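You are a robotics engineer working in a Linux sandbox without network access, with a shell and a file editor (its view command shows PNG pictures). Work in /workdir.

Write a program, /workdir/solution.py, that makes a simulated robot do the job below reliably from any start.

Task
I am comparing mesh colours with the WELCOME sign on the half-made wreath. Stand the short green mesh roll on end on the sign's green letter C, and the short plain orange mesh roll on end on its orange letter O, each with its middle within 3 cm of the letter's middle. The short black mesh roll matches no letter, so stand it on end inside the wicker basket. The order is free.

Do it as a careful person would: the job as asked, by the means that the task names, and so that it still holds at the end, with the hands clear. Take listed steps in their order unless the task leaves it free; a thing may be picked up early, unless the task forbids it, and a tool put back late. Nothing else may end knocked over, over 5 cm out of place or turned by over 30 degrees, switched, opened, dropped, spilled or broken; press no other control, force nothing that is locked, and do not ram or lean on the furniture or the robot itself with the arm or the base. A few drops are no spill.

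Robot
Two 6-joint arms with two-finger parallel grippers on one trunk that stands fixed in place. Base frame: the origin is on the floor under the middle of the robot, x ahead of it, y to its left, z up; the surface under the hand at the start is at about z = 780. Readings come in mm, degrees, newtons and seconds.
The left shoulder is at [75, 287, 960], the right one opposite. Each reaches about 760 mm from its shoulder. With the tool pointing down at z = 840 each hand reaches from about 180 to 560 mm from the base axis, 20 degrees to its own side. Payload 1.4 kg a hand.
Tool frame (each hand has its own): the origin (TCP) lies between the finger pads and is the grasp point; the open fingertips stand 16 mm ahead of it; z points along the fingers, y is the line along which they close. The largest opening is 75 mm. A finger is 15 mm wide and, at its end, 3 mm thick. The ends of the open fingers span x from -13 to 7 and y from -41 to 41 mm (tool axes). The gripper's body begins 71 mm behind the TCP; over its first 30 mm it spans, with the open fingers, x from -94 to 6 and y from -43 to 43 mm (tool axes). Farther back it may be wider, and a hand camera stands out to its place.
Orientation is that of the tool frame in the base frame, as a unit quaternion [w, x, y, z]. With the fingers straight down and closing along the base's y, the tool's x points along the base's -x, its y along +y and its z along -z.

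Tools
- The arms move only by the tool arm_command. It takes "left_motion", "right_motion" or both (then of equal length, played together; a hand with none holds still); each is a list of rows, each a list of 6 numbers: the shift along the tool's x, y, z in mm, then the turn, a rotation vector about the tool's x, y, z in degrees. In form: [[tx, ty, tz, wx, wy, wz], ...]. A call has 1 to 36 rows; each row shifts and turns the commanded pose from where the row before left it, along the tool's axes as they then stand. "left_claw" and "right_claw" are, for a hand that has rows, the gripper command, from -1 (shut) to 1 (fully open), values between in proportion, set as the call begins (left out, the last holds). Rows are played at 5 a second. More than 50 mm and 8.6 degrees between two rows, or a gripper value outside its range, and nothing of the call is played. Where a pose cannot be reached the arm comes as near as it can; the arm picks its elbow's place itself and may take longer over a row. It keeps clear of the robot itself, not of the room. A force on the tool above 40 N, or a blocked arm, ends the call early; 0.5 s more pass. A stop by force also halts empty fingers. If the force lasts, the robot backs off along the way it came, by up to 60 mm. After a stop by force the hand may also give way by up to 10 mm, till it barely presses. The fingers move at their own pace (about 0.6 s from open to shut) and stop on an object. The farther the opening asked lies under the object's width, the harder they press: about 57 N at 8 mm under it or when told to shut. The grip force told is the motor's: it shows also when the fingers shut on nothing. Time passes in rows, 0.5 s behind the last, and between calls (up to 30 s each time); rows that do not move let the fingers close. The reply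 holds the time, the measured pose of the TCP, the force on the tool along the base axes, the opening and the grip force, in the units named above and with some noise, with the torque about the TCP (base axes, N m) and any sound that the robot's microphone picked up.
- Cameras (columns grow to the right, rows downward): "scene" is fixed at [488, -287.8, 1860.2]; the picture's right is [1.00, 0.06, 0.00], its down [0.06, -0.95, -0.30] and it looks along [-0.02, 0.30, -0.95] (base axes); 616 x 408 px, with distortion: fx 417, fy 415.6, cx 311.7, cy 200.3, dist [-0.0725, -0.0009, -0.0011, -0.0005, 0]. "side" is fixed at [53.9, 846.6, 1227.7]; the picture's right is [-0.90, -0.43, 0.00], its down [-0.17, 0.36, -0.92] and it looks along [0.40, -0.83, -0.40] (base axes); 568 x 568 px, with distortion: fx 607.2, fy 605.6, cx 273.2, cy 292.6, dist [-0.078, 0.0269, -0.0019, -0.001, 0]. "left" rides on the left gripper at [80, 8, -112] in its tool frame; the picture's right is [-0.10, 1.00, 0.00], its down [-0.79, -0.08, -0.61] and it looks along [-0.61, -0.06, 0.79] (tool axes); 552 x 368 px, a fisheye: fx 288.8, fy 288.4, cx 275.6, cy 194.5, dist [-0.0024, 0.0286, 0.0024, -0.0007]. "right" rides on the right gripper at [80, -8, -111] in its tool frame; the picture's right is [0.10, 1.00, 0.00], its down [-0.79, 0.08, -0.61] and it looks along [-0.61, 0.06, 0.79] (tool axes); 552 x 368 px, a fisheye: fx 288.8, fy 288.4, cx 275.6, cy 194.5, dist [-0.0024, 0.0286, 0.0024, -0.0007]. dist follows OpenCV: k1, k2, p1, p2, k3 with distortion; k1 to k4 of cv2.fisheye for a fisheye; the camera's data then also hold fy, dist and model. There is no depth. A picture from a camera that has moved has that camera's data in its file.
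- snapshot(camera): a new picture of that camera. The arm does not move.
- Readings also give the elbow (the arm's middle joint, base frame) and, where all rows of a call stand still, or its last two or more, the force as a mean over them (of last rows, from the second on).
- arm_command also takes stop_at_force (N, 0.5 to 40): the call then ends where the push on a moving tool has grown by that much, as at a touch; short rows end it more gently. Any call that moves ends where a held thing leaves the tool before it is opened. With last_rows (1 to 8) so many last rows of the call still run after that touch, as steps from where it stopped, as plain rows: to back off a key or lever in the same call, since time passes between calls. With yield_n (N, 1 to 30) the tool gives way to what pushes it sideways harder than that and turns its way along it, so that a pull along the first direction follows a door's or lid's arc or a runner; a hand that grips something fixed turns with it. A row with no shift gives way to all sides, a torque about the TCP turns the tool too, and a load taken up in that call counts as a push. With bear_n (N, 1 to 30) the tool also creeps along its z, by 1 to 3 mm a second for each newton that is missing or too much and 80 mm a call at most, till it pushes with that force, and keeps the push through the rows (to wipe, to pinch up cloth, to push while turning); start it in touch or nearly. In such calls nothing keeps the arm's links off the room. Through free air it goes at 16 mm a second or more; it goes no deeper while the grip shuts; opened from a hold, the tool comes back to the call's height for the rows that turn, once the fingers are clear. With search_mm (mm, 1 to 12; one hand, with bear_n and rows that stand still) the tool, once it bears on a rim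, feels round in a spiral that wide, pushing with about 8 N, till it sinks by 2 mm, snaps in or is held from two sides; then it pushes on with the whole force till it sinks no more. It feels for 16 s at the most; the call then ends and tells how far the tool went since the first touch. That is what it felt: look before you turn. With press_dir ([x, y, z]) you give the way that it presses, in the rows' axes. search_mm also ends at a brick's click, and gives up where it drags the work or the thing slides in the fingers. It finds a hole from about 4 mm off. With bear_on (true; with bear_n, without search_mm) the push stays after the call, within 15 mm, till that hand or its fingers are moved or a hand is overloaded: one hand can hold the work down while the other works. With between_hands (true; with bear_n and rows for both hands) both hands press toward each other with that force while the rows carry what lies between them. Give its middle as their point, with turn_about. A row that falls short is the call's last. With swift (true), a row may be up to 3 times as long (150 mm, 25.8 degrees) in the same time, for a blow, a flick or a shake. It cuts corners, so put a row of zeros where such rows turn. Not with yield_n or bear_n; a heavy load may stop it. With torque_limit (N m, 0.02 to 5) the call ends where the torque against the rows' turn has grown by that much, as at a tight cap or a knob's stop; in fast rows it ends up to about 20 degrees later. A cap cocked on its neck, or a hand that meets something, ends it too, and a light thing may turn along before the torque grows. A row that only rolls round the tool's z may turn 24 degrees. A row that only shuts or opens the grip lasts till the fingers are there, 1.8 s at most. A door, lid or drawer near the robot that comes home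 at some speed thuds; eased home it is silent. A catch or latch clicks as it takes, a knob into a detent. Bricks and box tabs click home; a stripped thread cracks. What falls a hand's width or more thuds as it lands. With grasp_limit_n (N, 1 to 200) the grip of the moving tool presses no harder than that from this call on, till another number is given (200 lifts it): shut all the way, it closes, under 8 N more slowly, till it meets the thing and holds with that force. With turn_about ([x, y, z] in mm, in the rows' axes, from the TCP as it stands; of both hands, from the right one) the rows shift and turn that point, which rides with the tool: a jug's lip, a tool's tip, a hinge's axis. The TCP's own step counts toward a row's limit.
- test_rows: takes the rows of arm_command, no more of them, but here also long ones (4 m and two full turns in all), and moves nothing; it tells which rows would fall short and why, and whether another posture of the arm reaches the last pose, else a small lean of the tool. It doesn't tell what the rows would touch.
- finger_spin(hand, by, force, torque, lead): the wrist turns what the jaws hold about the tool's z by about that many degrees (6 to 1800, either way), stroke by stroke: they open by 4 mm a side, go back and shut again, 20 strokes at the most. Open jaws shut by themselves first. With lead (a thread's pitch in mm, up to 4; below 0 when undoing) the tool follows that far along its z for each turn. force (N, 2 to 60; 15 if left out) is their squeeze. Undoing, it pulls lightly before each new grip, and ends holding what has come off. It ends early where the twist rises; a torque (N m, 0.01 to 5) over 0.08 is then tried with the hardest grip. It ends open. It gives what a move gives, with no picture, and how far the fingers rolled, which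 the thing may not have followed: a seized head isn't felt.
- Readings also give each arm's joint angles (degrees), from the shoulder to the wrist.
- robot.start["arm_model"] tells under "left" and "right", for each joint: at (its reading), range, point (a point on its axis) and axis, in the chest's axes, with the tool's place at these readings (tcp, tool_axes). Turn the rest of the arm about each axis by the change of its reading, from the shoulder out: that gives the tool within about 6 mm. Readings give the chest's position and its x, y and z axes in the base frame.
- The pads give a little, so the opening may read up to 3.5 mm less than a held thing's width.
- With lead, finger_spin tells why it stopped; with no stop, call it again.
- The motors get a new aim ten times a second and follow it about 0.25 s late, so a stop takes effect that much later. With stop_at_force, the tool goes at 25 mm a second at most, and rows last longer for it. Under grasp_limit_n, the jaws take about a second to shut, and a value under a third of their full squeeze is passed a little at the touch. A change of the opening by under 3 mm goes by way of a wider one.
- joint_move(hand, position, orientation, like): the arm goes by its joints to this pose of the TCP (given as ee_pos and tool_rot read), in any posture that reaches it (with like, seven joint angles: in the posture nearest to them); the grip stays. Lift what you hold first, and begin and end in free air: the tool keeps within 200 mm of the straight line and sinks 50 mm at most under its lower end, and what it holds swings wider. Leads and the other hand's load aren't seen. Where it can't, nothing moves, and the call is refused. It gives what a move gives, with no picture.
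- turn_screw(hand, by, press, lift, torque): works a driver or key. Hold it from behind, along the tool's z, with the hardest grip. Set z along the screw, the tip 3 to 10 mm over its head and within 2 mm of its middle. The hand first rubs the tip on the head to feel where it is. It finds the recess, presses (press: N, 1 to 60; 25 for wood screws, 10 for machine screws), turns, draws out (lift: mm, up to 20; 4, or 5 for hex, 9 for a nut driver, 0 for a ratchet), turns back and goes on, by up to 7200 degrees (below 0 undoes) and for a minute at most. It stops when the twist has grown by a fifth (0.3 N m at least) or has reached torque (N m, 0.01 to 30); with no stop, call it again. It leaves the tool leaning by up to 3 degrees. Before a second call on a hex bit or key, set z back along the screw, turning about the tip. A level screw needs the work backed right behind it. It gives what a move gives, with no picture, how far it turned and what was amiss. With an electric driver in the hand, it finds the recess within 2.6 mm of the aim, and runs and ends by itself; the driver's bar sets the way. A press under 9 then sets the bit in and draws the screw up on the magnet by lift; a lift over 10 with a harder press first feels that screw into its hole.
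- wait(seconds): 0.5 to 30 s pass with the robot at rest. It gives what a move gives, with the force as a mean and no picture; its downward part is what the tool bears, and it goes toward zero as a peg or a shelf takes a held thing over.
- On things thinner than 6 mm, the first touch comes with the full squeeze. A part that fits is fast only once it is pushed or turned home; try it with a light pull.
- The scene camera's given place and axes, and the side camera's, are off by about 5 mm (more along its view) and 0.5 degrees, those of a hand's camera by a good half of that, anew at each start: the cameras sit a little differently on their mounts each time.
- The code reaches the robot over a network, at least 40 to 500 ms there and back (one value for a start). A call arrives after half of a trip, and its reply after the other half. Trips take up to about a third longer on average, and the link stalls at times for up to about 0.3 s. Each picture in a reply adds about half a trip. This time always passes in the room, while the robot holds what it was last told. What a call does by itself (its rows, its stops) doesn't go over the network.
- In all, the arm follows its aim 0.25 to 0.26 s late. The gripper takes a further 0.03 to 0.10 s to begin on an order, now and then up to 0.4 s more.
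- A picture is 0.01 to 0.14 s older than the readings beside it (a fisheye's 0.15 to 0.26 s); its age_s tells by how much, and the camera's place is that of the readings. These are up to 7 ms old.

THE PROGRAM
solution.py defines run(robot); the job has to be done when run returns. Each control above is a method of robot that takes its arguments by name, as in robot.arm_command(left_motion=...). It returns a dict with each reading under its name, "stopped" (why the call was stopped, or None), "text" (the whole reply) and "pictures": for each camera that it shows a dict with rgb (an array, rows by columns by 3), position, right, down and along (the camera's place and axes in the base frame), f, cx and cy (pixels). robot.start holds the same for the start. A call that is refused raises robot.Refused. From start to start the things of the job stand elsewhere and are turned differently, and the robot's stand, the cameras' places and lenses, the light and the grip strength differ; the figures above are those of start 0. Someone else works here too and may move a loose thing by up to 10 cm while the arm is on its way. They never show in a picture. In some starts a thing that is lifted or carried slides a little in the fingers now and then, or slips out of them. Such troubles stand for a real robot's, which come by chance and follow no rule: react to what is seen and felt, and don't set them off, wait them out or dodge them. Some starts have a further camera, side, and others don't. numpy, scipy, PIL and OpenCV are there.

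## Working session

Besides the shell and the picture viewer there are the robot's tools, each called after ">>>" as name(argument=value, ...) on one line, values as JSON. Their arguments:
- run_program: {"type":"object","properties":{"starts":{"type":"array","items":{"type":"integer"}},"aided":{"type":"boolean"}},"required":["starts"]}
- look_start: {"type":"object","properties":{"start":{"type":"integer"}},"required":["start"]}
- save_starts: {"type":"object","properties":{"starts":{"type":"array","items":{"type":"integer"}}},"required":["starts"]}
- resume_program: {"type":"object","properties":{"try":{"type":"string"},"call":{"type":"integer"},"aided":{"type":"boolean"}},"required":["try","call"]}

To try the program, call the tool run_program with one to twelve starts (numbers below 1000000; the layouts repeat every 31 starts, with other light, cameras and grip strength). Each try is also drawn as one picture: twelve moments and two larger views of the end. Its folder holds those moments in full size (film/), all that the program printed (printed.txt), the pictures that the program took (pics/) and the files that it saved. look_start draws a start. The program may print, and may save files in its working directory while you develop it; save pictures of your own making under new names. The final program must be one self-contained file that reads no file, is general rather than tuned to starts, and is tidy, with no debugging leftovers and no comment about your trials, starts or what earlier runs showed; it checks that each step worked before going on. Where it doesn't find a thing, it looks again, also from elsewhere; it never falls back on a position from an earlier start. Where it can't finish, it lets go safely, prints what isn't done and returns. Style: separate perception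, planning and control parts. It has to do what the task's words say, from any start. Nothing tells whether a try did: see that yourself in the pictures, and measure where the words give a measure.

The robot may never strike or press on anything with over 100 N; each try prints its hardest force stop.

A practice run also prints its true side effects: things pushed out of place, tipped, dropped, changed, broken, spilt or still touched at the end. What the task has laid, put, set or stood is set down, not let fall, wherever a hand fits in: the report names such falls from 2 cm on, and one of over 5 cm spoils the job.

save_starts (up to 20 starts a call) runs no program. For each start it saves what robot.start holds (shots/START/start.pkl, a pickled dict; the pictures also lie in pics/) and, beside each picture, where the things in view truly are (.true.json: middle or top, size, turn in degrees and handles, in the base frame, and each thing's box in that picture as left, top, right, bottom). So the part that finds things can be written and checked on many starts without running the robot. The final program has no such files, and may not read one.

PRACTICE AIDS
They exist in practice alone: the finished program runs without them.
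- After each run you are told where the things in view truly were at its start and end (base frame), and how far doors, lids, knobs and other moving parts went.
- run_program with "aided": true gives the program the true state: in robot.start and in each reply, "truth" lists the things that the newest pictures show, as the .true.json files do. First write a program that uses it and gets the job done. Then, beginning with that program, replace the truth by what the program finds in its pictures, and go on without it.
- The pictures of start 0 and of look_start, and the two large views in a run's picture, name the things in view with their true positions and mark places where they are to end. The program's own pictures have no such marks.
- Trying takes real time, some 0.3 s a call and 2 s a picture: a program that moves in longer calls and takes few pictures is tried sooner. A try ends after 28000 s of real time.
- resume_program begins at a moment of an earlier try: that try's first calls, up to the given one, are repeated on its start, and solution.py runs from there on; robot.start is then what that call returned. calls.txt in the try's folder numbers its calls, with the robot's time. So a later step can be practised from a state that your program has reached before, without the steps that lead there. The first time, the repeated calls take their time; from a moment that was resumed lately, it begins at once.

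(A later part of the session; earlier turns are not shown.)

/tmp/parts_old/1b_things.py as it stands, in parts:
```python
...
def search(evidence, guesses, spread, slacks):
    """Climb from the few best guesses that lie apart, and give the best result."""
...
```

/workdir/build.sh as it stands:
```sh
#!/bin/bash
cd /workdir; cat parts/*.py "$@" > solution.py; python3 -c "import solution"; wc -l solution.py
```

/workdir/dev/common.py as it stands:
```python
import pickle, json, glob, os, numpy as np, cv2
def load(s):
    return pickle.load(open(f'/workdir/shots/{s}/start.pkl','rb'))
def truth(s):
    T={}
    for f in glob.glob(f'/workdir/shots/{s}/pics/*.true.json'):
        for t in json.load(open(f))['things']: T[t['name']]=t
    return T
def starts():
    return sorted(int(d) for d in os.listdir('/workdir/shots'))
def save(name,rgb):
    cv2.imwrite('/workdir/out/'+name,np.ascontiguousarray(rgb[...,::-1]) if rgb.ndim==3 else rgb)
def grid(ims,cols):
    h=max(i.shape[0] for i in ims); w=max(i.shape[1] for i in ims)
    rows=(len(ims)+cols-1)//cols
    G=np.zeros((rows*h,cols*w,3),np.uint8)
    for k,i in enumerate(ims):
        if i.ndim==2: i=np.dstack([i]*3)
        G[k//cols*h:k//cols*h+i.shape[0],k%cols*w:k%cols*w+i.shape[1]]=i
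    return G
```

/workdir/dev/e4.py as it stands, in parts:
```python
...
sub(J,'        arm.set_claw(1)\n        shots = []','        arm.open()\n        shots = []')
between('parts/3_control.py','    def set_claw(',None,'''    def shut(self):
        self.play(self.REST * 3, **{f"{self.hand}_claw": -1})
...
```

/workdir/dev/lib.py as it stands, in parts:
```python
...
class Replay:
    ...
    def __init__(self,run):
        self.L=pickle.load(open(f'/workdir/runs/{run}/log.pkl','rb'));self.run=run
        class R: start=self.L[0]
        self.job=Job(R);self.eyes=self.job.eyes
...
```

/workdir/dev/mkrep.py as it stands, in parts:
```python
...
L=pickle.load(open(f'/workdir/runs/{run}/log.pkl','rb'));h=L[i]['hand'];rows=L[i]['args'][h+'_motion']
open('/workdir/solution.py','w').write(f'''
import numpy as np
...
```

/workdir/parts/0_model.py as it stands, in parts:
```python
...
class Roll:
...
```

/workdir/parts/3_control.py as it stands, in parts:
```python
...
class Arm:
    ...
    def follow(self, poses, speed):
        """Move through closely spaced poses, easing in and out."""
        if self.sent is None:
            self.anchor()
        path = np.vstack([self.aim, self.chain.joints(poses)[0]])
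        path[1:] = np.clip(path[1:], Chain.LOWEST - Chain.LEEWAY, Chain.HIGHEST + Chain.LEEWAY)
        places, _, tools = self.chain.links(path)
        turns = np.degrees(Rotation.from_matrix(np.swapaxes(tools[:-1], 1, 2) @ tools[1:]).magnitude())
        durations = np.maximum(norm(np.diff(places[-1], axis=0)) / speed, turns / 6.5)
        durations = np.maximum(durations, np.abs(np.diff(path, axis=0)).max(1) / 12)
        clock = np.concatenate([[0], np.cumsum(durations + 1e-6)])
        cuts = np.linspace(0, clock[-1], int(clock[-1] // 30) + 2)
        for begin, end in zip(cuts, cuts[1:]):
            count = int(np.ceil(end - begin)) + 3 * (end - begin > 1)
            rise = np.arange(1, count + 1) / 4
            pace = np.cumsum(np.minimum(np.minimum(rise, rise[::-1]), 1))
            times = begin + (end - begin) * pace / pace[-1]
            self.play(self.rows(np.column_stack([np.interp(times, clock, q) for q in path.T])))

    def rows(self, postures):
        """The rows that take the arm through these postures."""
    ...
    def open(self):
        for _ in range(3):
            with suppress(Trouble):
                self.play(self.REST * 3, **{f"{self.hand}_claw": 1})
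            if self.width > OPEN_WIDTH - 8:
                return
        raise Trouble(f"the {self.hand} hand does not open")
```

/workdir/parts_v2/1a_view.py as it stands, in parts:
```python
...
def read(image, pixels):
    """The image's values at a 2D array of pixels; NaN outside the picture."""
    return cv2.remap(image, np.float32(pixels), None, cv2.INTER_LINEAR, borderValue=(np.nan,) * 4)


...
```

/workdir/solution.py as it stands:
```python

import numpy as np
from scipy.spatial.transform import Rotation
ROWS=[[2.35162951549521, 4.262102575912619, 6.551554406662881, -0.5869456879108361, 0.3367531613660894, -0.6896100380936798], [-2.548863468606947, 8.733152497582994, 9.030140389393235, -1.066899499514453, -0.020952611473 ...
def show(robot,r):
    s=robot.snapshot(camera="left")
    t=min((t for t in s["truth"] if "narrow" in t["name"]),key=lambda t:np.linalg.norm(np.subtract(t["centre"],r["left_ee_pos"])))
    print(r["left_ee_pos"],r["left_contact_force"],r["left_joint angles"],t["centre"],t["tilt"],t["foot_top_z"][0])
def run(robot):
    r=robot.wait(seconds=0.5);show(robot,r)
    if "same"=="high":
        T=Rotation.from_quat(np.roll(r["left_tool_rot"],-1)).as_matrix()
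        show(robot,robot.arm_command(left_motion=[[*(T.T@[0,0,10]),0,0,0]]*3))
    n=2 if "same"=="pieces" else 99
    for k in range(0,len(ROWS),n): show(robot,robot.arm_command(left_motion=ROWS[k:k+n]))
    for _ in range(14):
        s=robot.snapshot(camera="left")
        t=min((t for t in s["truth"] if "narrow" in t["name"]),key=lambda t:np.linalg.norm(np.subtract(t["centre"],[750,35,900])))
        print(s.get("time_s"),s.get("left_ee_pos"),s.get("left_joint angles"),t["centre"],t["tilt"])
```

>>> resume_program(try="023_start323", call=166, aided=true)

```text
start 323: the program ran to its end; ended at 299 s after 18 calls; force stops 0; side effects: narrow roll is still touched; narrow roll does not stay where it was left; picture: runs/026_start323/film.png
truly, at the start (base frame, mm): narrow black mesh roll middle [418.0, 39.0, 850.0], turned 169.0 degrees; basket top [362.0, 459.0, 788.0], turned -116.0 degrees; narrow green mesh roll middle [314.0, 115.0, 850.0], turned -46.0 degrees; welcome sign middle [763.0, 22.0, 801.0], turned -84.0 degrees; narrow orange mesh roll middle [337.0, 17.0, 850.0], turned -91.0 degrees; sign face top [774.0, -99.0, 803.0], turned -85.0 degrees; narrow white mesh roll middle [385.0, -300.0, 850.0], turned -90.0 degrees; curl basket middle [362.0, 459.0, 825.0], turned -116.0 degrees
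truly, at the end (base frame, mm): narrow black mesh roll middle [360.0, 453.0, 858.0], turned -161.0 degrees; narrow green mesh roll middle [747.0, 33.0, 906.0], turned -12.0 degrees; welcome sign middle [763.0, 22.0, 801.0], turned -84.0 degrees; narrow orange mesh roll middle [774.0, -47.0, 873.0], turned -134.0 degrees; sign face top [774.0, -99.0, 803.0], turned -85.0 degrees; tied mesh curl middle [808.0, 105.0, 814.0], its own corners [[821.0, 94.0, 810.0], [820.0, 135.0, 813.0], [804.0, 130.0, 812.0], [793.0, 77.0, 810.0]], 100% lying open; tied mesh curl middle [818.0, 140.0, 840.0], its own corners [[812.0, 97.0, 825.0], [837.0, 178.0, 834.0], [831.0, 178.0, 832.0], [795.0, 104.0, 826.0]], 56% lying open; tied mesh curl middle [815.0, 170.0, 871.0], its own corners [[781.0, 158.0, 878.0], [821.0, 209.0, 853.0], [838.0, 196.0, 862.0], [803.0, 145.0, 887.0]], 32% lying open; tied mesh curl middle [863.0, 143.0, 858.0], its own corners [[871.0, 103.0, 856.0], [866.0, 183.0, 859.0], [859.0, 183.0, 842.0], [857.0, 103.0, 839.0]], 60% lying open; tied mesh curl middle [857.0, 113.0, 813.0], its own corners [[880.0, 86.0, 795.0], [864.0, 152.0, 809.0], [850.0, 152.0, 810.0], [838.0, 84.0, 808.0]], 81% lying open; wreath middle [832.0, 37.0, 793.0], turned -90.0 degrees; tied mesh curl middle [800.0, 194.0, 832.0], its own corners [[797.0, 221.0, 834.0], [831.0, 211.0, 832.0], [822.0, 185.0, 828.0], [771.0, 165.0, 819.0]], 100% lying open; tied mesh curl middle [860.0, 208.0, 872.0], its own corners [[889.0, 226.0, 878.0], [878.0, 255.0, 872.0], [840.0, 185.0, 852.0], [855.0, 161.0, 871.0]], 90% lying open; tied mesh curl middle [902.0, 167.0, 863.0], its own corners [[950.0, 159.0, 867.0], [879.0, 197.0, 863.0], [874.0, 182.0, 837.0], [909.0, 118.0, 850.0]], 81% lying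 open; tied mesh curl middle [910.0, 122.0, 807.0], its own corners [[922.0, 88.0, 792.0], [911.0, 155.0, 811.0], [900.0, 156.0, 809.0], [905.0, 91.0, 791.0]], 66% lying open; tied mesh curl middle [937.0, 140.0, 841.0], its own corners [[966.0, 126.0, 833.0], [929.0, 174.0, 831.0], [919.0, 164.0, 832.0], [936.0, 112.0, 836.0]], 70% lying open
[327.1, 116.9, 910.1] [-0.2, -1.1, -2.3] [11.4, -4.7, 0.0, 162.9, -46.1, 36.4, -16.0] [316.0, 114.0, 883.0] 0 813.0
[759.3, 37.3, 930.9] [-4.7, 1.9, 1.8] [18.2, 72.4, 0.0, 35.0, -5.4, 78.1, -4.3] [755.0, 30.0, 933.0] 13 858.0
None None None [753.0, 30.0, 925.0] 12
None None None [751.0, 31.0, 917.0] 11
None None None [749.0, 32.0, 911.0] 10
None None None [747.0, 33.0, 906.0] 10
None None None [747.0, 33.0, 906.0] 10
None None None [747.0, 33.0, 906.0] 10
None None None [747.0, 33.0, 906.0] 10
None None None [747.0, 33.0, 906.0] 10
None None None [747.0, 33.0, 906.0] 10
None None None [747.0, 33.0, 906.0] 10
None None None [747.0, 33.0, 906.0] 10
None None None [747.0, 33.0, 906.0] 10
None None None [747.0, 33.0, 906.0] 10
None None None [747.0, 33.0, 906.0] 10
```

```bash
cd /workdir; tail -20 runs/026_start323/calls.txt; ls runs/026_start323 runs/026_start323/pics | head -60; cat runs/026_start323/pics/*left.json | grep -o '"age_s": [0-9.]*\|"position": \[[^]]*\]' | head -40
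```

```text
165 290.3 s wait
166 290.4 s snapshot
167 291.5 s wait
168 291.6 s snapshot
169 296.6 s arm_command
170 296.7 s snapshot
171 296.8 s snapshot
172 297.0 s snapshot
173 297.1 s snapshot
174 297.3 s snapshot
175 297.4 s snapshot
176 297.6 s snapshot
177 297.7 s snapshot
178 297.9 s snapshot
179 298.0 s snapshot
180 298.1 s snapshot
181 298.3 s snapshot
182 298.4 s snapshot
183 298.6 s snapshot
184 298.7 s snapshot
runs/026_start323:
calls.txt
film
film.png
pics
printed.txt
solution.py

runs/026_start323/pics:
193_left.json
193_left.png
195_left.json
195_left.png
197_left.json
197_left.png
198_left.json
198_left.png
199_left.json
199_left.png
200_left.json
200_left.png
201_left.json
201_left.png
202_left.json
202_left.png
203_left.json
203_left.png
204_left.json
204_left.png
205_left.json
205_left.png
206_left.json
206_left.png
207_left.json
207_left.png
208_left.json
208_left.png
209_left.json
209_left.png
210_left.json
210_left.png
211_left.json
211_left.png
"position": [282.2, 235.6, 856.5]
"age_s": 0.178
"position": [282.3, 235.6, 856.5]
"age_s": 0.196
"position": [657.6, 109.3, 878.6]
"age_s": 0.205
"position": [657.4, 109.4, 878.1]
"age_s": 0.179
"position": [657.1, 109.4, 877.3]
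"age_s": 0.195
"position": [657.2, 109.3, 877.4]
"age_s": 0.202
"position": [655.7, 109.7, 874.9]
"age_s": 0.196
"position": [655.7, 109.7, 874.9]
"age_s": 0.202
"position": [655.7, 109.7, 874.9]
"age_s": 0.186
"position": [655.7, 109.8, 874.8]
"age_s": 0.203
"position": [655.7, 109.8, 874.8]
"age_s": 0.176
"position": [655.7, 109.8, 874.8]
"age_s": 0.193
"position": [655.7, 109.8, 874.8]
"age_s": 0.199
"position": [655.7, 109.8, 874.7]
"age_s": 0.206
"position": [655.7, 109.8, 874.7]
"age_s": 0.19
"position": [655.7, 109.8, 874.7]
"age_s": 0.196
"position": [655.7, 109.8, 874.7]
"age_s": 0.18
```

```bash
cd /workdir/dev && cat > mkrep2.py <<'E'
from lib import *
run,i=sys.argv[1],int(sys.argv[2])
L=pickle.load(open(f'/workdir/runs/{run}/log.pkl','rb'));h=L[i]['hand'];rows=L[i]['args'][h+'_motion']
open('/workdir/solution.py','w').write(f'''
import numpy as np
from scipy.spatial.transform import Rotation
ROWS=np.array({rows!r})
def inv(rows):
    return np.array([[*(-Rotation.from_rotvec(r[3:],degrees=True).inv().apply(r[:3])),*(-r[3:])] for r in rows[::-1]])
def sub(rows,n):
    return np.repeat(rows/n,n,0)
def go(robot,rows,label,n=5):
    r=robot.arm_command({h}_motion=np.array(rows).tolist())
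    o=[]
    for _ in range(n):
        s=robot.snapshot(camera="{h}")
        t=[t for t in s["truth"] if "narrow green" in t["name"]][0]
        o.append("%d,%d t%d"%(t["centre"][0],t["centre"][2],t["tilt"]))
    print(label,r["{h}_ee_pos"],r["{h}_joint angles"][3],*o,sep=" | ")
    return r
def run(robot):
    r=go(robot,ROWS[:12],"pre",1)
    T=Rotation.from_quat(np.roll(r["{h}_tool_rot"],-1)).as_matrix()
    R=ROWS[12:]
    for n in (4,3,2,1):
        go(robot,sub(R,n),"out/%d"%n)
        go(robot,sub(inv(R),3),"back",2)
''');print(len(rows))
E
python3 mkrep2.py 023_start323 167
```

```text
21
```

>>> resume_program(try="023_start323", call=166, aided=true)

```text
start 323: the program ran to its end; ended at 342 s after 38 calls; force stops 0; side effects: narrow roll is still touched; picture: runs/027_start323/film.png
truly, at the start (base frame, mm): narrow black mesh roll middle [418.0, 39.0, 850.0], turned 169.0 degrees; basket top [362.0, 459.0, 788.0], turned -116.0 degrees; narrow green mesh roll middle [314.0, 115.0, 850.0], turned -46.0 degrees; welcome sign middle [763.0, 22.0, 801.0], turned -84.0 degrees; narrow orange mesh roll middle [337.0, 17.0, 850.0], turned -91.0 degrees; sign face top [774.0, -99.0, 803.0], turned -85.0 degrees; narrow white mesh roll middle [385.0, -300.0, 850.0], turned -90.0 degrees; curl basket middle [362.0, 459.0, 825.0], turned -116.0 degrees
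truly, at the end (base frame, mm): narrow black mesh roll middle [360.0, 453.0, 858.0], turned -161.0 degrees; narrow green mesh roll middle [577.0, 57.0, 881.0], turned -24.0 degrees; welcome sign middle [763.0, 22.0, 801.0], turned -84.0 degrees; narrow orange mesh roll middle [774.0, -47.0, 873.0], turned -134.0 degrees; sign face top [774.0, -99.0, 803.0], turned -85.0 degrees; tied mesh curl middle [808.0, 105.0, 814.0], its own corners [[821.0, 94.0, 810.0], [820.0, 135.0, 813.0], [804.0, 130.0, 812.0], [793.0, 77.0, 810.0]], 100% lying open; tied mesh curl middle [818.0, 140.0, 840.0], its own corners [[812.0, 97.0, 825.0], [837.0, 178.0, 834.0], [831.0, 178.0, 832.0], [795.0, 104.0, 826.0]], 56% lying open; tied mesh curl middle [815.0, 170.0, 871.0], its own corners [[781.0, 158.0, 878.0], [821.0, 209.0, 853.0], [838.0, 196.0, 862.0], [803.0, 145.0, 887.0]], 32% lying open; tied mesh curl middle [800.0, 194.0, 832.0], its own corners [[797.0, 221.0, 834.0], [831.0, 211.0, 832.0], [822.0, 185.0, 828.0], [771.0, 165.0, 819.0]], 100% lying open; tied mesh curl middle [777.0, 258.0, 824.0], its own corners [[758.0, 318.0, 803.0], [824.0, 231.0, 826.0], [809.0, 215.0, 824.0], [720.0, 272.0, 812.0]], 82% lying open; narrow white mesh roll middle [385.0, -300.0, 850.0], turned -90.0 degrees; tied mesh curl middle [863.0, 143.0, 858.0], its own corners [[871.0, 103.0, 856.0], [866.0, 183.0, 859.0], [859.0, 183.0, 842.0], [857.0, 103.0, 839.0]], 60% lying open; wreath middle [832.0, 37.0, 793.0], turned -90.0 degrees; tied mesh curl middle [857.0, 113.0, 813.0], its own corners [[880.0, 86.0, 795.0], [864.0, 152.0, 809.0], [850.0, 152.0, 810.0], [838.0, 84.0, 808.0]], 81% lying open; tied mesh curl middle [860.0, 208.0, 872.0], its own corners [[889.0, 226.0, 878.0], [878.0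, 255.0, 872.0], [840.0, 185.0, 852.0], [855.0, 161.0, 871.0]], 90% lying open; tied mesh curl middle [813.0, 267.0, 834.0], its own corners [[816.0, 312.0, 806.0], [829.0, 221.0, 842.0], [825.0, 221.0, 844.0], [804.0, 310.0, 807.0]], 57% lying open
pre | [584.1, 45.1, 916.0] | 107.2 | 574,893 t2
out/4 | [759.1, 40.9, 922.4] | 36.0 | 744,899 t2 | 744,898 t2 | 744,898 t2 | 744,898 t2 | 744,898 t2
back | [585.1, 50.4, 905.0] | 107.2 | 574,882 t0 | 574,882 t0
out/3 | [759.2, 43.8, 923.5] | 36.8 | 744,900 t2 | 744,900 t2 | 744,900 t2 | 744,900 t2 | 744,900 t2
back | [586.6, 54.4, 904.5] | 107.1 | 574,880 t1 | 574,880 t1
out/2 | [759.5, 47.9, 925.0] | 37.6 | 745,901 t2 | 745,901 t2 | 745,901 t2 | 745,901 t2 | 745,901 t2
back | [585.9, 57.5, 905.7] | 107.5 | 575,882 t4 | 575,881 t4
out/1 | [760.8, 48.0, 931.0] | 37.2 | 755,930 t10 | 753,924 t9 | 751,916 t8 | 749,910 t8 | 748,908 t7
back | [587.9, 59.6, 904.6] | 107.2 | 577,881 t4 | 577,881 t4
```

```bash
cd /workdir && python3 - <<'E'
p='parts/3_control.py';s=open(p).read()
old="        durations = np.maximum(durations, np.abs(np.diff(path, axis=0)).max(1) / 12)\n"
new="""        joint_speed = path[1:, 2] / 13    # the straighter the elbow, the more the arm sways
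        durations = np.maximum(durations, np.abs(np.diff(path, axis=0)).max(1) / joint_speed)
"""
assert old in s
open(p,'w').write(s.replace(old,new))
E
./build.sh dev/harness.py; cat dev/t_piv.py; cd dev; python3 t_piv.py '022*' | tail -50 | cut -c1-200
```

```text
1765 solution.py
from lib import *
for d in sorted(sum([glob.glob('/workdir/runs/'+a) for a in sys.argv[1:]],[])):
    R=Replay(os.path.basename(d));L=R.L;o=[]
    for i,r in enumerate(L):
        if 'grip' in r:
            R.restore(i);h=R.shot(i).name;c=next(x['colour'] for x in L[i::-1] if 'colour' in x)
            if c=='black': continue
            g,g0=Roll.of(r['grip']),Roll.of(r['first_grip']);p=R.job.arms[h].pose;t=r['true'][f'narrow {c} mesh roll']
            tl=lambda g:np.degrees(np.arccos(abs(g.from_tool(p).axis[2])))
            o.append((c[0],np.degrees(np.cross(g0.axis,g.axis)[1]),tl(g0),t['tilt'],t['foot_top_z'][0]))
    if any(abs(x[1])>3 or x[3]>3 for x in o) or '023' in d: print(R.run,' | '.join('%s piv %.0f rigid %.0f true %d z %d'%x for x in o))Traceback (most recent call last):
  File "/workdir/dev/t_piv.py", line 8, in <module>
    g,g0=Roll.of(r['grip']),Roll.of(r['first_grip']);p=R.job.arms[h].pose;t=r['true'][f'narrow {c} mesh roll']
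                                                                            ~~~~~~~~~^^^^^^^^^^^^^^^^^^^^^^^^^
KeyError: 'narrow orange mesh roll'
```

```bash
cd /workdir && cat > dev/piv2.py <<'E'
import sys,glob,re,os
for d in sorted(sum([glob.glob('/workdir/runs/'+a) for a in sys.argv[1:]],[])):
    o=[]
    for l in open(d+'/out.txt'):
        if 'PLAN' in l: o.append('| '+l.split()[2][0])
        m=re.search(r'hold \[([^\]]*)\]',l)
        if m: v=[float(x) for x in m.group(1).split()]; o.append('%.0f/%.0f'%(v[0],v[2]) if abs(v[0])+abs(v[2])>2.5 else '.')
    print(os.path.basename(d),*o)
E
python3 dev/piv2.py '020*' '022*'
```

```text
020_start300 | b . . . | o . . . | g . . .
020_start301 | b . . . | g -1/-4 -1/-4 -1/-4 | o . . .
020_start302 | o . . . | b . . . | g . . .
020_start303 | o . -3/-7 -3/-7 -3/-7 -3/-7 | b . . . . . . . . . . . . -3/20 -3/20 -3/20 | g . -4/-5 -4/-5 -4/-5 -4/-5 | b . 0/-3 0/-3 0/-3 0/-3
020_start304 | b . . . | o . -4/-2 -4/-2 | g . -0/-6 -0/-6 -0/-6 -0/-6
020_start305 | o . . . | b . . . | g . . .
020_start306 | o -5/-4 -5/-4 -5/-4 | b -2/-1 -2/-1 -2/-1 | g . -2/-5 -2/-5 -2/-5 -2/-5
020_start307 | b . . . | o . . . | g . . .
020_start308 | b . . . | g . . . | o . . .
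020_start309 | g . . . | b . . . | o . . .
020_start310 | o . -1/-4 -1/-4 | b . . . | g . . .
020_start311 | b . . . | o . . . | g . -2/-4 -2/-4 -2/-4 -2/-4
022_start312 | b -8/0 -8/0 | o . -2/-2 -2/-2 | g -7/-0 -7/-3 -7/-3 -7/-3 -7/-3
022_start314 | o -6/-1 -6/-4 -6/-4 | b . . . | g . . -0/-4
022_start315 | o . . . | g . . . | b . . .
022_start316 | o . -3/-6 -3/-6 -3/-6 -3/-6 -3/-6 -3/-6 | b . . . | g . . .
022_start317 | b . . . | o . . . | g . . .
022_start318 | b . . . | o . -1/-3 -1/-3 -1/-3 -1/-3 | g . . .
022_start319 | g . . . | o . . . | b . . .
022_start320 | b . . . | g . . . | o . -5/0 -5/0
022_start321 | o . . . | b . . . | g . . .
022_start322 | b . . . | o . . . | g . . .
022_start323 | b -3/0 -3/0 -3/0 | o . . . | g . -0/-9 -0/-9 -0/-9 -0/-9 | g . . .
022_start324 | o . . . | b . . . | g -21/-1 -21/-1 -21/-1
```

>>> run_program(starts=[301,303,304,306,310,311,316,323], aided=true)

```text
start 301: the program ran to its end; ended at 358 s after 187 calls; force stops 0; side effects: none; picture: runs/028_start301/film.png
truly, at the start (base frame, mm): narrow black mesh roll middle [488.0, -83.0, 850.0], turned -14.0 degrees; basket top [459.0, 229.0, 789.0], turned 162.0 degrees; narrow green mesh roll middle [457.0, -179.0, 850.0], turned 102.0 degrees; welcome sign middle [813.0, -178.0, 801.0], turned -84.0 degrees; narrow orange mesh roll middle [360.0, -433.0, 850.0], turned -174.0 degrees; sign face top [824.0, -299.0, 803.0], turned -85.0 degrees; narrow white mesh roll middle [367.0, -550.0, 850.0], turned -90.0 degrees; curl basket middle [459.0, 229.0, 826.0], turned 162.0 degrees
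truly, at the end (base frame, mm): narrow black mesh roll middle [461.0, 225.0, 859.0], turned 52.0 degrees; basket top [459.0, 229.0, 789.0], turned 162.0 degrees; narrow green mesh roll middle [804.0, -168.0, 873.0], turned 97.0 degrees; welcome sign middle [813.0, -178.0, 801.0], turned -84.0 degrees; narrow orange mesh roll middle [826.0, -251.0, 873.0], turned -111.0 degrees; sign face top [824.0, -299.0, 803.0], turned -85.0 degrees; narrow white mesh roll middle [367.0, -550.0, 850.0], turned -90.0 degrees; curl basket middle [459.0, 229.0, 826.0], turned 162.0 degrees
Done: all three rolls stand in their places.
cpu 138 s, 82 pictures

start 303: the program ran to its end; ended at 355 s after 205 calls; force stops 0; side effects: none; picture: runs/028_start303/film.png
truly, at the start (base frame, mm): narrow black mesh roll middle [384.0, -331.0, 850.0], turned -116.0 degrees; basket top [411.0, -124.0, 788.0], turned -107.0 degrees; narrow green mesh roll middle [385.0, -438.0, 850.0], turned -90.0 degrees; welcome sign middle [763.0, -328.0, 801.0], turned -84.0 degrees; narrow orange mesh roll middle [306.0, -597.0, 850.0], turned 132.0 degrees; sign face top [775.0, -449.0, 803.0], turned -85.0 degrees; flat striped mesh piece middle [612.0, 350.0, 782.0], its own corners [[517.0, 477.0, 787.0], [517.0, 223.0, 790.0], [707.0, 223.0, 790.0], [707.0, 477.0, 787.0]], 100% lying open; narrow white mesh roll middle [385.0, -808.0, 850.0], turned -90.0 degrees
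truly, at the end (base frame, mm): narrow black mesh roll middle [413.0, -125.0, 858.0], turned -140.0 degrees; basket top [411.0, -124.0, 788.0], turned -107.0 degrees; narrow green mesh roll middle [757.0, -314.0, 873.0], turned -96.0 degrees; welcome sign middle [763.0, -328.0, 801.0], turned -84.0 degrees; narrow orange mesh roll middle [777.0, -402.0, 873.0], turned 175.0 degrees; sign face top [775.0, -449.0, 803.0], turned -85.0 degrees; curl basket middle [411.0, -124.0, 825.0], turned -107.0 degrees
Done: all three rolls stand in their places.
cpu 144 s, 88 pictures

start 304: the program ran to its end; ended at 486 s after 196 calls; force stops 0; side effects: none; picture: runs/028_start304/film.png
truly, at the start (base frame, mm): narrow black mesh roll middle [482.0, -15.0, 850.0], turned 57.0 degrees; basket top [429.0, 171.0, 789.0], turned 176.0 degrees; narrow green mesh roll middle [492.0, -138.0, 850.0], turned -42.0 degrees; welcome sign middle [763.0, 22.0, 801.0], turned -84.0 degrees; narrow orange mesh roll middle [385.0, -202.0, 850.0], turned -90.0 degrees; sign face top [775.0, -99.0, 803.0], turned -85.0 degrees; curl basket middle [429.0, 171.0, 826.0], turned 176.0 degrees; narrow white mesh roll middle [385.0, -432.0, 850.0], turned -90.0 degrees
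truly, at the end (base frame, mm): narrow black mesh roll middle [428.0, 170.0, 859.0], turned 75.0 degrees; basket top [429.0, 171.0, 789.0], turned 176.0 degrees; narrow green mesh roll middle [750.0, 23.0, 873.0], turned -37.0 degrees; welcome sign middle [763.0, 22.0, 801.0], turned -84.0 degrees; narrow orange mesh roll middle [773.0, -53.0, 873.0], turned -65.0 degrees; sign face top [775.0, -99.0, 803.0], turned -85.0 degrees; narrow white mesh roll middle [385.0, -432.0, 850.0], turned -90.0 degrees; curl basket middle [429.0, 171.0, 826.0], turned 176.0 degrees
Done: all three rolls stand in their places.
cpu 141 s, 88 pictures

start 306: the program ran to its end; ended at 426 s after 187 calls; force stops 0; side effects: none; picture: runs/028_start306/film.png
truly, at the start (base frame, mm): narrow black mesh roll middle [327.0, 129.0, 850.0], turned -93.0 degrees; basket top [374.0, 496.0, 788.0], turned 106.0 degrees; narrow green mesh roll middle [306.0, 54.0, 850.0], turned 176.0 degrees; welcome sign middle [763.0, 22.0, 801.0], turned -84.0 degrees; narrow orange mesh roll middle [384.0, -70.0, 850.0], turned -78.0 degrees; sign face top [774.0, -99.0, 803.0], turned -85.0 degrees; narrow white mesh roll middle [385.0, -258.0, 850.0], turned -90.0 degrees; curl basket middle [374.0, 496.0, 825.0], turned 106.0 degrees
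truly, at the end (base frame, mm): narrow black mesh roll middle [367.0, 492.0, 858.0], turned 33.0 degrees; basket top [374.0, 496.0, 788.0], turned 106.0 degrees; narrow green mesh roll middle [768.0, 26.0, 873.0], turned -149.0 degrees; welcome sign middle [763.0, 22.0, 801.0], turned -84.0 degrees; narrow orange mesh roll middle [762.0, -53.0, 873.0], turned -90.0 degrees; sign face top [774.0, -99.0, 803.0], turned -85.0 degrees; narrow white mesh roll middle [385.0, -258.0, 850.0], turned -90.0 degrees; curl basket middle [374.0, 496.0, 825.0], turned 106.0 degrees
Done: all three rolls stand in their places.
cpu 142 s, 82 pictures

start 310: the program ran to its end; ended at 357 s after 189 calls; force stops 0; side effects: none; picture: runs/028_start310/film.png
truly, at the start (base frame, mm): narrow black mesh roll middle [447.0, -10.0, 850.0], turned -52.0 degrees; basket top [383.0, 313.0, 788.0], turned 109.0 degrees; narrow green mesh roll middle [390.0, -92.0, 850.0], turned 89.0 degrees; welcome sign middle [763.0, -28.0, 801.0], turned -84.0 degrees; narrow orange mesh roll middle [461.0, -304.0, 850.0], turned 127.0 degrees; sign face top [775.0, -149.0, 803.0], turned -85.0 degrees; narrow white mesh roll middle [385.0, -487.0, 850.0], turned -90.0 degrees; curl basket middle [383.0, 313.0, 825.0], turned 109.0 degrees
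truly, at the end (base frame, mm): narrow black mesh roll middle [379.0, 308.0, 858.0], turned -76.0 degrees; basket top [383.0, 313.0, 788.0], turned 109.0 degrees; narrow green mesh roll middle [750.0, -18.0, 873.0], turned 114.0 degrees; welcome sign middle [763.0, -28.0, 801.0], turned -84.0 degrees; narrow orange mesh roll middle [774.0, -102.0, 873.0], turned 145.0 degrees; sign face top [775.0, -149.0, 803.0], turned -85.0 degrees; narrow white mesh roll middle [385.0, -487.0, 850.0], turned -90.0 degrees; curl basket middle [383.0, 313.0, 825.0], turned 109.0 degrees
Done: all three rolls stand in their places.
cpu 140 s, 82 pictures

start 311: the program ran to its end; ended at 416 s after 197 calls; force stops 0; side effects: none; picture: runs/028_start311/film.png
truly, at the start (base frame, mm): narrow black mesh roll middle [547.0, -23.0, 850.0], turned 54.0 degrees; basket top [433.0, 166.0, 788.0], turned -16.0 degrees; narrow green mesh roll middle [422.0, -114.0, 850.0], turned 13.0 degrees; welcome sign middle [813.0, -178.0, 801.0], turned -84.0 degrees; narrow orange mesh roll middle [344.0, -177.0, 850.0], turned 104.0 degrees; sign face top [824.0, -299.0, 803.0], turned -85.0 degrees; curl basket middle [433.0, 166.0, 825.0], turned -16.0 degrees; narrow white mesh roll middle [435.0, -496.0, 850.0], turned -90.0 degrees
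truly, at the end (base frame, mm): narrow black mesh roll middle [433.0, 166.0, 858.0], turned 66.0 degrees; basket top [433.0, 166.0, 788.0], turned -16.0 degrees; narrow green mesh roll middle [815.0, -163.0, 873.0], turned -11.0 degrees; welcome sign middle [813.0, -178.0, 801.0], turned -84.0 degrees; narrow orange mesh roll middle [832.0, -250.0, 873.0], turned 52.0 degrees; sign face top [824.0, -299.0, 803.0], turned -85.0 degrees; narrow white mesh roll middle [435.0, -496.0, 850.0], turned -90.0 degrees; curl basket middle [433.0, 166.0, 825.0], turned -16.0 degrees
Done: all three rolls stand in their places.
cpu 144 s, 88 pictures

start 316: the program ran to its end; ended at 386 s after 189 calls; force stops 0; side effects: none; picture: runs/028_start316/film.png
truly, at the start (base frame, mm): narrow black mesh roll middle [466.0, -73.0, 850.0], turned 14.0 degrees; basket top [392.0, 172.0, 788.0], turned 150.0 degrees; narrow green mesh roll middle [320.0, -145.0, 850.0], turned 179.0 degrees; welcome sign middle [763.0, -28.0, 801.0], turned -84.0 degrees; narrow orange mesh roll middle [439.0, -339.0, 850.0], turned 145.0 degrees; sign face top [775.0, -149.0, 803.0], turned -85.0 degrees; curl basket middle [392.0, 172.0, 825.0], turned 150.0 degrees; narrow white mesh roll middle [385.0, -505.0, 850.0], turned -90.0 degrees
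truly, at the end (base frame, mm): narrow black mesh roll middle [391.0, 167.0, 858.0], turned 31.0 degrees; basket top [392.0, 172.0, 788.0], turned 150.0 degrees; narrow green mesh roll middle [757.0, -21.0, 873.0], turned -150.0 degrees; welcome sign middle [763.0, -28.0, 801.0], turned -84.0 degrees; narrow orange mesh roll middle [775.0, -99.0, 873.0], turned 169.0 degrees; sign face top [775.0, -149.0, 803.0], turned -85.0 degrees; narrow white mesh roll middle [385.0, -505.0, 850.0], turned -90.0 degrees; curl basket middle [392.0, 172.0, 825.0], turned 150.0 degrees
Done: all three rolls stand in their places.
cpu 139 s, 82 pictures

start 323: the program ran to its end; ended at 353 s after 192 calls; force stops 0; side effects: none; picture: runs/028_start323/film.png
truly, at the start (base frame, mm): narrow black mesh roll middle [418.0, 39.0, 850.0], turned 169.0 degrees; basket top [362.0, 459.0, 788.0], turned -116.0 degrees; narrow green mesh roll middle [314.0, 115.0, 850.0], turned -46.0 degrees; welcome sign middle [763.0, 22.0, 801.0], turned -84.0 degrees; narrow orange mesh roll middle [337.0, 17.0, 850.0], turned -91.0 degrees; sign face top [774.0, -99.0, 803.0], turned -85.0 degrees; narrow white mesh roll middle [385.0, -300.0, 850.0], turned -90.0 degrees; curl basket middle [362.0, 459.0, 825.0], turned -116.0 degrees
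truly, at the end (base frame, mm): narrow black mesh roll middle [361.0, 455.0, 858.0], turned -161.0 degrees; narrow green mesh roll middle [762.0, 33.0, 873.0], turned -10.0 degrees; welcome sign middle [763.0, 22.0, 801.0], turned -84.0 degrees; narrow orange mesh roll middle [766.0, -50.0, 873.0], turned -132.0 degrees; sign face top [774.0, -99.0, 803.0], turned -85.0 degrees; narrow white mesh roll middle [385.0, -300.0, 850.0], turned -90.0 degrees; curl basket middle [362.0, 459.0, 825.0], turned -116.0 degrees
Done: all three rolls stand in their places.
cpu 134 s, 82 pictures
```

```bash
cd /workdir && python3 dev/piv2.py '028*'; cd dev;  python3 t_piv.py '028*' | cut -c1-420
```

```text
028_start301 | b . . . | g -4/-1 -4/-1 -4/-1 | o -2/2 -2/2 -2/2
028_start303 | o . -0/-5 -0/-5 | b -4/0 -4/0 -4/0 | g . 0/-4 0/-4 0/-4 0/-4
028_start304 | b . . . | o . -3/5 -3/5 | g . 0/-7 0/-7 0/-7 0/-7
028_start306 | o . . . | b . . . | g . . .
028_start310 | o . . . | b . . . | g . . .
028_start311 | b . . . | o . -6/6 -6/6 -6/6 -6/6 | g . . .
028_start316 | o . -0/-3 -0/-3 | b . . . | g . . .
028_start323 | b . . . | o . -0/-4 -0/-4 | g . . .
028_start301 g piv -1 rigid 1 true 0 z 806 | g piv -1 rigid 0 true 1 z 829 | g piv -1 rigid 1 true 1 z 803 | o piv 2 rigid 1 true 1 z 813 | o piv 2 rigid 4 true 5 z 827 | o piv 2 rigid 5 true 6 z 802
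028_start303 o piv 0 rigid 1 true 1 z 809 | o piv -5 rigid 0 true 5 z 830 | o piv -5 rigid 2 true 3 z 803 | g piv 0 rigid 1 true 1 z 809 | g piv -4 rigid 2 true 5 z 830 | g piv -4 rigid 2 true 5 z 830 | g piv -4 rigid 3 true 1 z 828 | g piv -4 rigid 2 true 2 z 805
028_start304 o piv 0 rigid 1 true 0 z 815 | o piv 5 rigid 1 true 0 z 828 | o piv 5 rigid 4 true 3 z 803 | g piv 0 rigid 2 true 1 z 804 | g piv -7 rigid 4 true 10 z 827 | g piv -7 rigid 4 true 10 z 827 | g piv -7 rigid 2 true 5 z 823 | g piv -7 rigid 3 true 4 z 803
028_start306 o piv 0 rigid 1 true 1 z 813 | o piv 0 rigid 2 true 1 z 829 | o piv 0 rigid 2 true 2 z 803 | g piv 0 rigid 1 true 1 z 813 | g piv 0 rigid 2 true 7 z 826 | g piv 0 rigid 3 true 8 z 802
028_start310 o piv 0 rigid 1 true 0 z 811 | o piv 0 rigid 0 true 1 z 830 | o piv 0 rigid 1 true 1 z 803 | g piv 0 rigid 1 true 1 z 808 | g piv 0 rigid 4 true 4 z 830 | g piv 0 rigid 4 true 4 z 804
028_start311 o piv 0 rigid 2 true 0 z 815 | o piv 6 rigid 2 true 1 z 826 | o piv 6 rigid 2 true 1 z 826 | o piv 6 rigid 5 true 5 z 824 | o piv 6 rigid 6 true 6 z 802 | g piv 0 rigid 2 true 0 z 812 | g piv 0 rigid 3 true 5 z 827 | g piv 0 rigid 4 true 6 z 802
028_start316 o piv 0 rigid 1 true 1 z 814 | o piv -3 rigid 0 true 3 z 829 | o piv -3 rigid 2 true 0 z 803 | g piv 0 rigid 1 true 1 z 808 | g piv 0 rigid 2 true 3 z 827 | g piv 0 rigid 3 true 4 z 802
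028_start323 o piv 0 rigid 1 true 0 z 810 | o piv -4 rigid 1 true 6 z 829 | o piv -4 rigid 0 true 4 z 802 | g piv 0 rigid 2 true 0 z 813 | g piv 0 rigid 3 true 4 z 828 | g piv 0 rigid 5 true 5 z 803
```

```bash
cd /workdir/dev && python3 - <<'E'
s=open('mkrep2.py').read()
i=s.index('def run(robot)');j=s.index("''');print")
s=s[:i]+'''def run(robot):
    r=robot.wait(seconds=0.5)
    T=Rotation.from_quat(np.roll(r["{h}_tool_rot"],-1)).as_matrix()
    up=np.array([[*(T.T@[0,0,15]),0,0,0]]*4)
    go(robot,up,"up",1)
    for n in range(4):
        go(robot,ROWS,"high out",4)
        go(robot,inv(ROWS),"high back",2)
    go(robot,-up,"down",1)
    for n in range(3):
        go(robot,ROWS,"low out",4)
        go(robot,inv(ROWS),"low back",2)
'''+s[j:]
open('mkrep2.py','w').write(s)
E
python3 mkrep2.py 023_start323 167
```

```text
21
```

>>> resume_program(try="023_start323", call=166, aided=true)

```text
start 323: the program ran to its end; ended at 368 s after 61 calls; force stops 0; side effects: narrow roll is still touched; picture: runs/029_start323/film.png
truly, at the start (base frame, mm): narrow black mesh roll middle [418.0, 39.0, 850.0], turned 169.0 degrees; basket top [362.0, 459.0, 788.0], turned -116.0 degrees; narrow green mesh roll middle [314.0, 115.0, 850.0], turned -46.0 degrees; welcome sign middle [763.0, 22.0, 801.0], turned -84.0 degrees; narrow orange mesh roll middle [337.0, 17.0, 850.0], turned -91.0 degrees; sign face top [774.0, -99.0, 803.0], turned -85.0 degrees; narrow white mesh roll middle [385.0, -300.0, 850.0], turned -90.0 degrees; curl basket middle [362.0, 459.0, 825.0], turned -116.0 degrees
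truly, at the end (base frame, mm): narrow black mesh roll middle [360.0, 453.0, 858.0], turned -161.0 degrees; narrow green mesh roll middle [318.0, 113.0, 885.0], turned -40.0 degrees; welcome sign middle [762.0, 22.0, 801.0], turned -84.0 degrees; narrow orange mesh roll middle [773.0, -47.0, 873.0], turned -134.0 degrees; sign face top [774.0, -99.0, 803.0], turned -85.0 degrees; narrow white mesh roll middle [385.0, -300.0, 850.0], turned -90.0 degrees; curl basket middle [362.0, 459.0, 825.0], turned -116.0 degrees
up | [326.2, 116.5, 970.0] | 155.1 | 316,943 t1
high out | [754.9, 40.0, 957.1] | 15.8 | 759,1005 t8 | 760,1006 t9 | 760,1005 t9 | 760,1001 t9
high back | [330.6, 115.5, 974.8] | 154.1 | 319,948 t1 | 319,948 t1
high out | [755.7, 39.1, 968.4] | 21.7 | 757,998 t8 | 756,993 t8 | 756,990 t7 | 756,993 t7
high back | [330.2, 116.1, 973.3] | 154.6 | 318,946 t7 | 318,946 t7
high out | [756.5, 38.7, 970.5] | 16.5 | 760,1002 t13 | 760,997 t13 | 760,993 t13 | 759,995 t13
high back | [329.9, 115.7, 974.2] | 154.8 | 318,947 t12 | 318,947 t12
high out | [755.6, 38.3, 974.3] | 19.5 | 758,1005 t18 | 758,1007 t18 | 759,1003 t18 | 758,1000 t18
high back | [330.2, 115.8, 974.1] | 154.2 | 319,947 t11 | 319,947 t11
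down | [329.5, 117.1, 914.0] | 162.4 | 318,887 t11
low out | [757.7, 37.7, 925.6] | 37.0 | 752,927 t16 | 751,925 t16 | 748,917 t15 | 746,909 t14
low back | [329.5, 116.7, 911.8] | 162.8 | 317,885 t12 | 317,885 t12
low out | [759.9, 40.4, 927.4] | 35.5 | 755,931 t17 | 753,923 t16 | 750,914 t15 | 748,907 t14
low back | [329.4, 116.0, 912.6] | 162.7 | 318,886 t12 | 318,886 t12
low out | [759.4, 38.7, 924.6] | 35.0 | 755,932 t17 | 753,926 t16 | 751,918 t15 | 751,918 t15
low back | [329.5, 116.6, 911.9] | 162.8 | 318,885 t12 | 318,885 t12
```

```bash
cd /workdir && ./build.sh dev/harness.py && cd dev && cat > t_piv3.py <<'E'
from lib import *
o=[]
for d in sorted(sum([glob.glob('/workdir/runs/'+a) for a in sys.argv[1:]],[])):
    L=pickle.load(open(d+'/log.pkl','rb'));prev=None
    for i,r in enumerate(L):
        if 'grip' in r:
            h=list(r['pictures'])[0];c=next(x['colour'] for x in L[i::-1] if 'colour' in x)
            g,g0=Roll.of(r['grip']),Roll.of(r['first_grip']);p=np.degrees(np.cross(g0.axis,g.axis)[1])
            if prev and np.allclose(prev[2],r['first_grip']) and prev[3]==0:
                e=[x[h+'_joint angles'][3] for x in L[prev[0]:i+1]]
                o.append((min(e),p-prev[1],c[0],d[-12:-9]+d[-3:],r[h+'_grasp_force']))
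            prev=(i,p,r['first_grip'],prev[3]+1 if prev and np.allclose(prev[2],r['first_grip']) else 0)
print(' | '.join('%.0f %+.0f %s %s %.0fN'%x if abs(x[1])>1.5 else '%.0f'%x[0] for x in sorted(o)))
E
python3 t_piv3.py '020*' '022*'; python3 t_piv3.py '028*'
```

```text
1765 solution.py
32 | 34 -2 o 022312 50N | 34 | 34 | 34 -9 g 022323 49N | 34 -3 g 022312 50N | 34 | 34 | 34 | 34 | 35 | 35 | 35 | 35 | 35 | 35 | 35 -4 g 020311 54N | 35 | 35 | 35 -5 g 020306 52N | 35 | 36 | 36 | 36 | 36 | 36 | 36 -3 o 022314 54N | 36 | 36 -3 b 020303 53N | 36 | 36 | 36 -2 o 020304 55N | 37 | 37 | 37 -4 o 020310 52N | 37 | 37 | 37 -6 g 020304 54N | 37 | 37 | 38 | 38 | 39 | 40 | 40 -3 o 022318 54N | 40 | 40 | 41 | 42 | 42 -7 o 020303 52N | 44 -5 g 020303 52N | 46 -6 o 022316 59N | 46 | 49 | 50 | 52 | 52 | 56 | 64 | 67 | 68 | 68 | 75 | 76 | 83 | 83 -2 b 022315 55N | 85 | 85 | 89 | 91 | 94 | 96 | 103 | 113
33 +6 o 028311 53N | 34 -4 g 028303 53N | 34 +5 o 028304 54N | 35 | 35 -4 o 028323 52N | 35 | 35 | 35 | 36 | 36 | 36 | 36 | 37 | 37 -7 g 028304 55N | 38 | 40 | 40 | 42 -5 o 028303 52N | 46 -3 o 028316 60N | 53 | 55 | 64 | 76 | 105
```

```bash
cd /workdir/dev && grep "hold\|PLAN" ../runs/028_start316/out.txt | head -4 | cut -c1-200; python3 - <<'E'
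s=open('mkrep2.py').read()
i=s.index('def run(robot)');j=s.index("''');print")
s=s[:i]+'''def run(robot):
    for k in range(0,len(ROWS),3): go(robot,ROWS[k:k+3],"piece",2)
    for n in range(2):
        go(robot,inv(ROWS),"back",2)
        go(robot,ROWS,"out",4)
'''+s[j:]
s=s.replace('"narrow green"','"narrow {sys.argv[3]}"').replace('_joint angles"][3]','_joint angles"]')
open('mkrep2.py','w').write(s)
E
sed -n 68,80p ../runs/028_start316/calls.txt
```

```text
49 PLAN orange right 1.7 [ 429.1 -343.1  886.7   -6.    -0.9   14.6] [ 764.1 -106.2  912.    18.     0.    15. ] True [75.2  1.5]
70  hold [0. 0. 0.] best [0. 0. 0.] 0.94 old 0.94
78  hold [-0.4 -0.6 -3.2] best [-0.4 -0.6 -3.2] 0.90 old 0.63
85  hold [-0.4 -0.6 -3.2] best [-0.4 -0.4 -3.2] 0.91 old 0.91
68 182.5 s arm_command
69 183.8 s wait
70 184.0 s snapshot
71 191.0 s arm_command
72 192.3 s wait
73 192.5 s snapshot
74 192.8 s snapshot
75 193.1 s snapshot
76 193.5 s snapshot
77 197.9 s wait
78 198.1 s snapshot
79 200.5 s arm_command
80 201.6 s arm_command
```

```bash
cd /workdir/dev && python3 mkrep2.py 028_start316 71 orange
```

```text
25
```

>>> resume_program(try="028_start316", call=70, aided=true)

```text
start 316: the program ran to its end; ended at 228 s after 43 calls; force stops 0; side effects: narrow roll is still touched; picture: runs/030_start316/film.png
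truly, at the start (base frame, mm): narrow black mesh roll middle [466.0, -73.0, 850.0], turned 14.0 degrees; basket top [392.0, 172.0, 788.0], turned 150.0 degrees; narrow green mesh roll middle [320.0, -145.0, 850.0], turned 179.0 degrees; welcome sign middle [763.0, -28.0, 801.0], turned -84.0 degrees; narrow orange mesh roll middle [439.0, -339.0, 850.0], turned 145.0 degrees; sign face top [775.0, -149.0, 803.0], turned -85.0 degrees; curl basket middle [392.0, 172.0, 825.0], turned 150.0 degrees; narrow white mesh roll middle [385.0, -505.0, 850.0], turned -90.0 degrees
truly, at the end (base frame, mm): narrow black mesh roll middle [466.0, -73.0, 850.0], turned 14.0 degrees; basket top [392.0, 172.0, 788.0], turned 150.0 degrees; narrow green mesh roll middle [320.0, -145.0, 850.0], turned 179.0 degrees; welcome sign middle [763.0, -28.0, 801.0], turned -84.0 degrees; narrow orange mesh roll middle [776.0, -99.0, 902.0], turned 169.0 degrees; sign face top [775.0, -149.0, 803.0], turned -85.0 degrees; tied mesh curl middle [808.0, 55.0, 814.0], its own corners [[821.0, 44.0, 810.0], [820.0, 86.0, 813.0], [804.0, 80.0, 812.0], [793.0, 27.0, 810.0]], 100% lying open; wreath middle [832.0, -13.0, 793.0], turned -90.0 degrees; tied mesh curl middle [818.0, 90.0, 840.0], its own corners [[812.0, 48.0, 825.0], [837.0, 129.0, 834.0], [831.0, 128.0, 832.0], [795.0, 54.0, 826.0]], 56% lying open; tied mesh curl middle [857.0, 63.0, 813.0], its own corners [[880.0, 36.0, 795.0], [864.0, 102.0, 809.0], [850.0, 102.0, 810.0], [838.0, 34.0, 808.0]], 81% lying open; tied mesh curl middle [863.0, 93.0, 858.0], its own corners [[871.0, 53.0, 856.0], [866.0, 133.0, 859.0], [859.0, 133.0, 842.0], [857.0, 53.0, 839.0]], 60% lying open; tied mesh curl middle [815.0, 120.0, 871.0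], its own corners [[781.0, 108.0, 878.0], [821.0, 159.0, 853.0], [838.0, 146.0, 862.0], [803.0, 95.0, 887.0]], 32% lying open; glitter ribbon middle [965.0, -14.0, 798.0], its own corners [[1026.0, -20.0, 801.0], [945.0, -20.0, 783.0], [948.0, -22.0, 798.0], [1032.0, -34.0, 801.0]], 92% lying open; tied mesh curl middle [910.0, 72.0, 807.0], its own corners [[922.0, 38.0, 792.0], [911.0, 105.0, 811.0], [900.0, 106.0, 809.0], [905.0, 41.0, 791.0]], 66% lying open; tied mesh curl middle [902.0, 118.0, 863.0], its own corners [[950.0, 109.0, 867.0], [879.0, 147.0, 863.0], [874.0, 132.0, 837.0], [909.0, 68.0, 850.0]], 81% lying open; tied mesh curl middle [800.0, 144.0, 832.0], its own corners [[797.0, 171.0, 834.0], [830.0, 161.0, 832.0], [822.0, 135.0, 828.0], [771.0, 115.0, 819.0]], 100% lying open
piece | [466.0, -327.7, 940.5] | [-4.1, -0.7, 0.0, 153.9, -51.6, 89.3, -1.1] | 475,887 t0 | 475,888 t0
piece | [533.2, -297.9, 942.0] | [-0.2, 11.7, 0.0, 138.4, -47.9, 88.6, -1.1] | 541,889 t0 | 541,889 t0
piece | [598.0, -260.1, 946.2] | [3.8, 22.7, 0.0, 121.6, -42.2, 88.3, -1.2] | 606,893 t0 | 606,893 t0
piece | [656.3, -215.4, 946.1] | [7.5, 33.8, 0.0, 103.7, -35.5, 87.6, -1.2] | 666,892 t3 | 666,892 t3
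piece | [705.3, -166.2, 951.9] | [11.2, 44.1, 0.0, 84.0, -25.9, 87.6, -1.4] | 714,897 t2 | 714,897 t2
piece | [736.7, -134.7, 956.4] | [13.1, 52.3, 0.0, 67.8, -17.9, 87.2, -1.4] | 745,902 t3 | 745,902 t3
piece | [754.9, -112.1, 957.5] | [14.5, 59.0, 0.0, 55.1, -11.9, 87.1, -1.4] | 763,902 t3 | 763,902 t3
piece | [763.6, -99.1, 957.4] | [15.3, 63.1, 0.0, 47.2, -8.2, 86.8, -1.4] | 771,901 t3 | 771,901 t3
piece | [764.5, -98.6, 957.2] | [15.3, 63.7, 0.0, 46.0, -7.5, 86.8, -1.3] | 772,901 t2 | 772,901 t2
back | [432.6, -337.5, 942.2] | [-5.9, -9.0, 0.0, 160.7, -50.3, 89.3, -1.3] | 443,888 t4 | 443,888 t4
out | [764.6, -98.1, 956.6] | [15.4, 63.8, 0.0, 46.0, -7.5, 86.8, -1.5] | 774,901 t7 | 774,901 t7 | 774,901 t7 | 774,901 t7
back | [432.9, -336.3, 938.6] | [-5.6, -8.0, 0.0, 160.8, -50.9, 89.7, -1.3] | 446,885 t7 | 446,885 t7
out | [766.5, -96.5, 957.4] | [15.5, 64.6, 0.0, 44.2, -6.6, 87.1, -1.5] | 776,902 t7 | 776,902 t7 | 776,902 t7 | 776,902 t7
```

```bash
cd /workdir && rm -rf parts_v3 && cp -r parts parts_v3 && sed -i '/DBG/d' parts/*.py && ./build.sh && awk 'length>116{print FILENAME":"FNR": "length}' parts/*.py; python3 -m pyflakes solution.py 2>&1 | head; python3 - <<'E'
import ast,re,collections
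s=open('/workdir/solution.py').read();t=ast.parse(s)
words=collections.Counter(re.findall(r'[A-Za-z_]\w*',s))
names=set()
for n in ast.walk(t):
    if isinstance(n,(ast.FunctionDef,ast.ClassDef)): names.add(n.name)
    elif isinstance(n,ast.Name) and isinstance(n.ctx,ast.Store): names.add(n.id)
    elif isinstance(n,ast.Attribute) and isinstance(n.ctx,ast.Store): names.add(n.attr)
    elif isinstance(n,ast.alias): names.add(n.asname or n.name)
    elif isinstance(n,ast.arg): names.add(n.arg)
print([n for n in names if words[n]<2])
for f in ast.walk(t):
    if isinstance(f,ast.FunctionDef):
        st={n.id for n in ast.walk(f) if isinstance(n,ast.Name) and isinstance(n.ctx,ast.Store)}|{a.arg for a in f.args.args}
        ld={n.id for n in ast.walk(f) if isinstance(n,ast.Name) and isinstance(n.ctx,ast.Load)}
        if st-ld-{'_','self','cls'}: print(f.name,st-ld)
E
```

```text
1672 solution.py
parts/1a_view.py:171: 118
parts/1b_things.py:46: 118
parts/1b_things.py:120: 117
parts/1b_things.py:203: 118
parts/1b_things.py:210: 122
parts/1b_things.py:236: 117
parts/4_job.py:159: 117
python3.13: No module named pyflakes
[]
```

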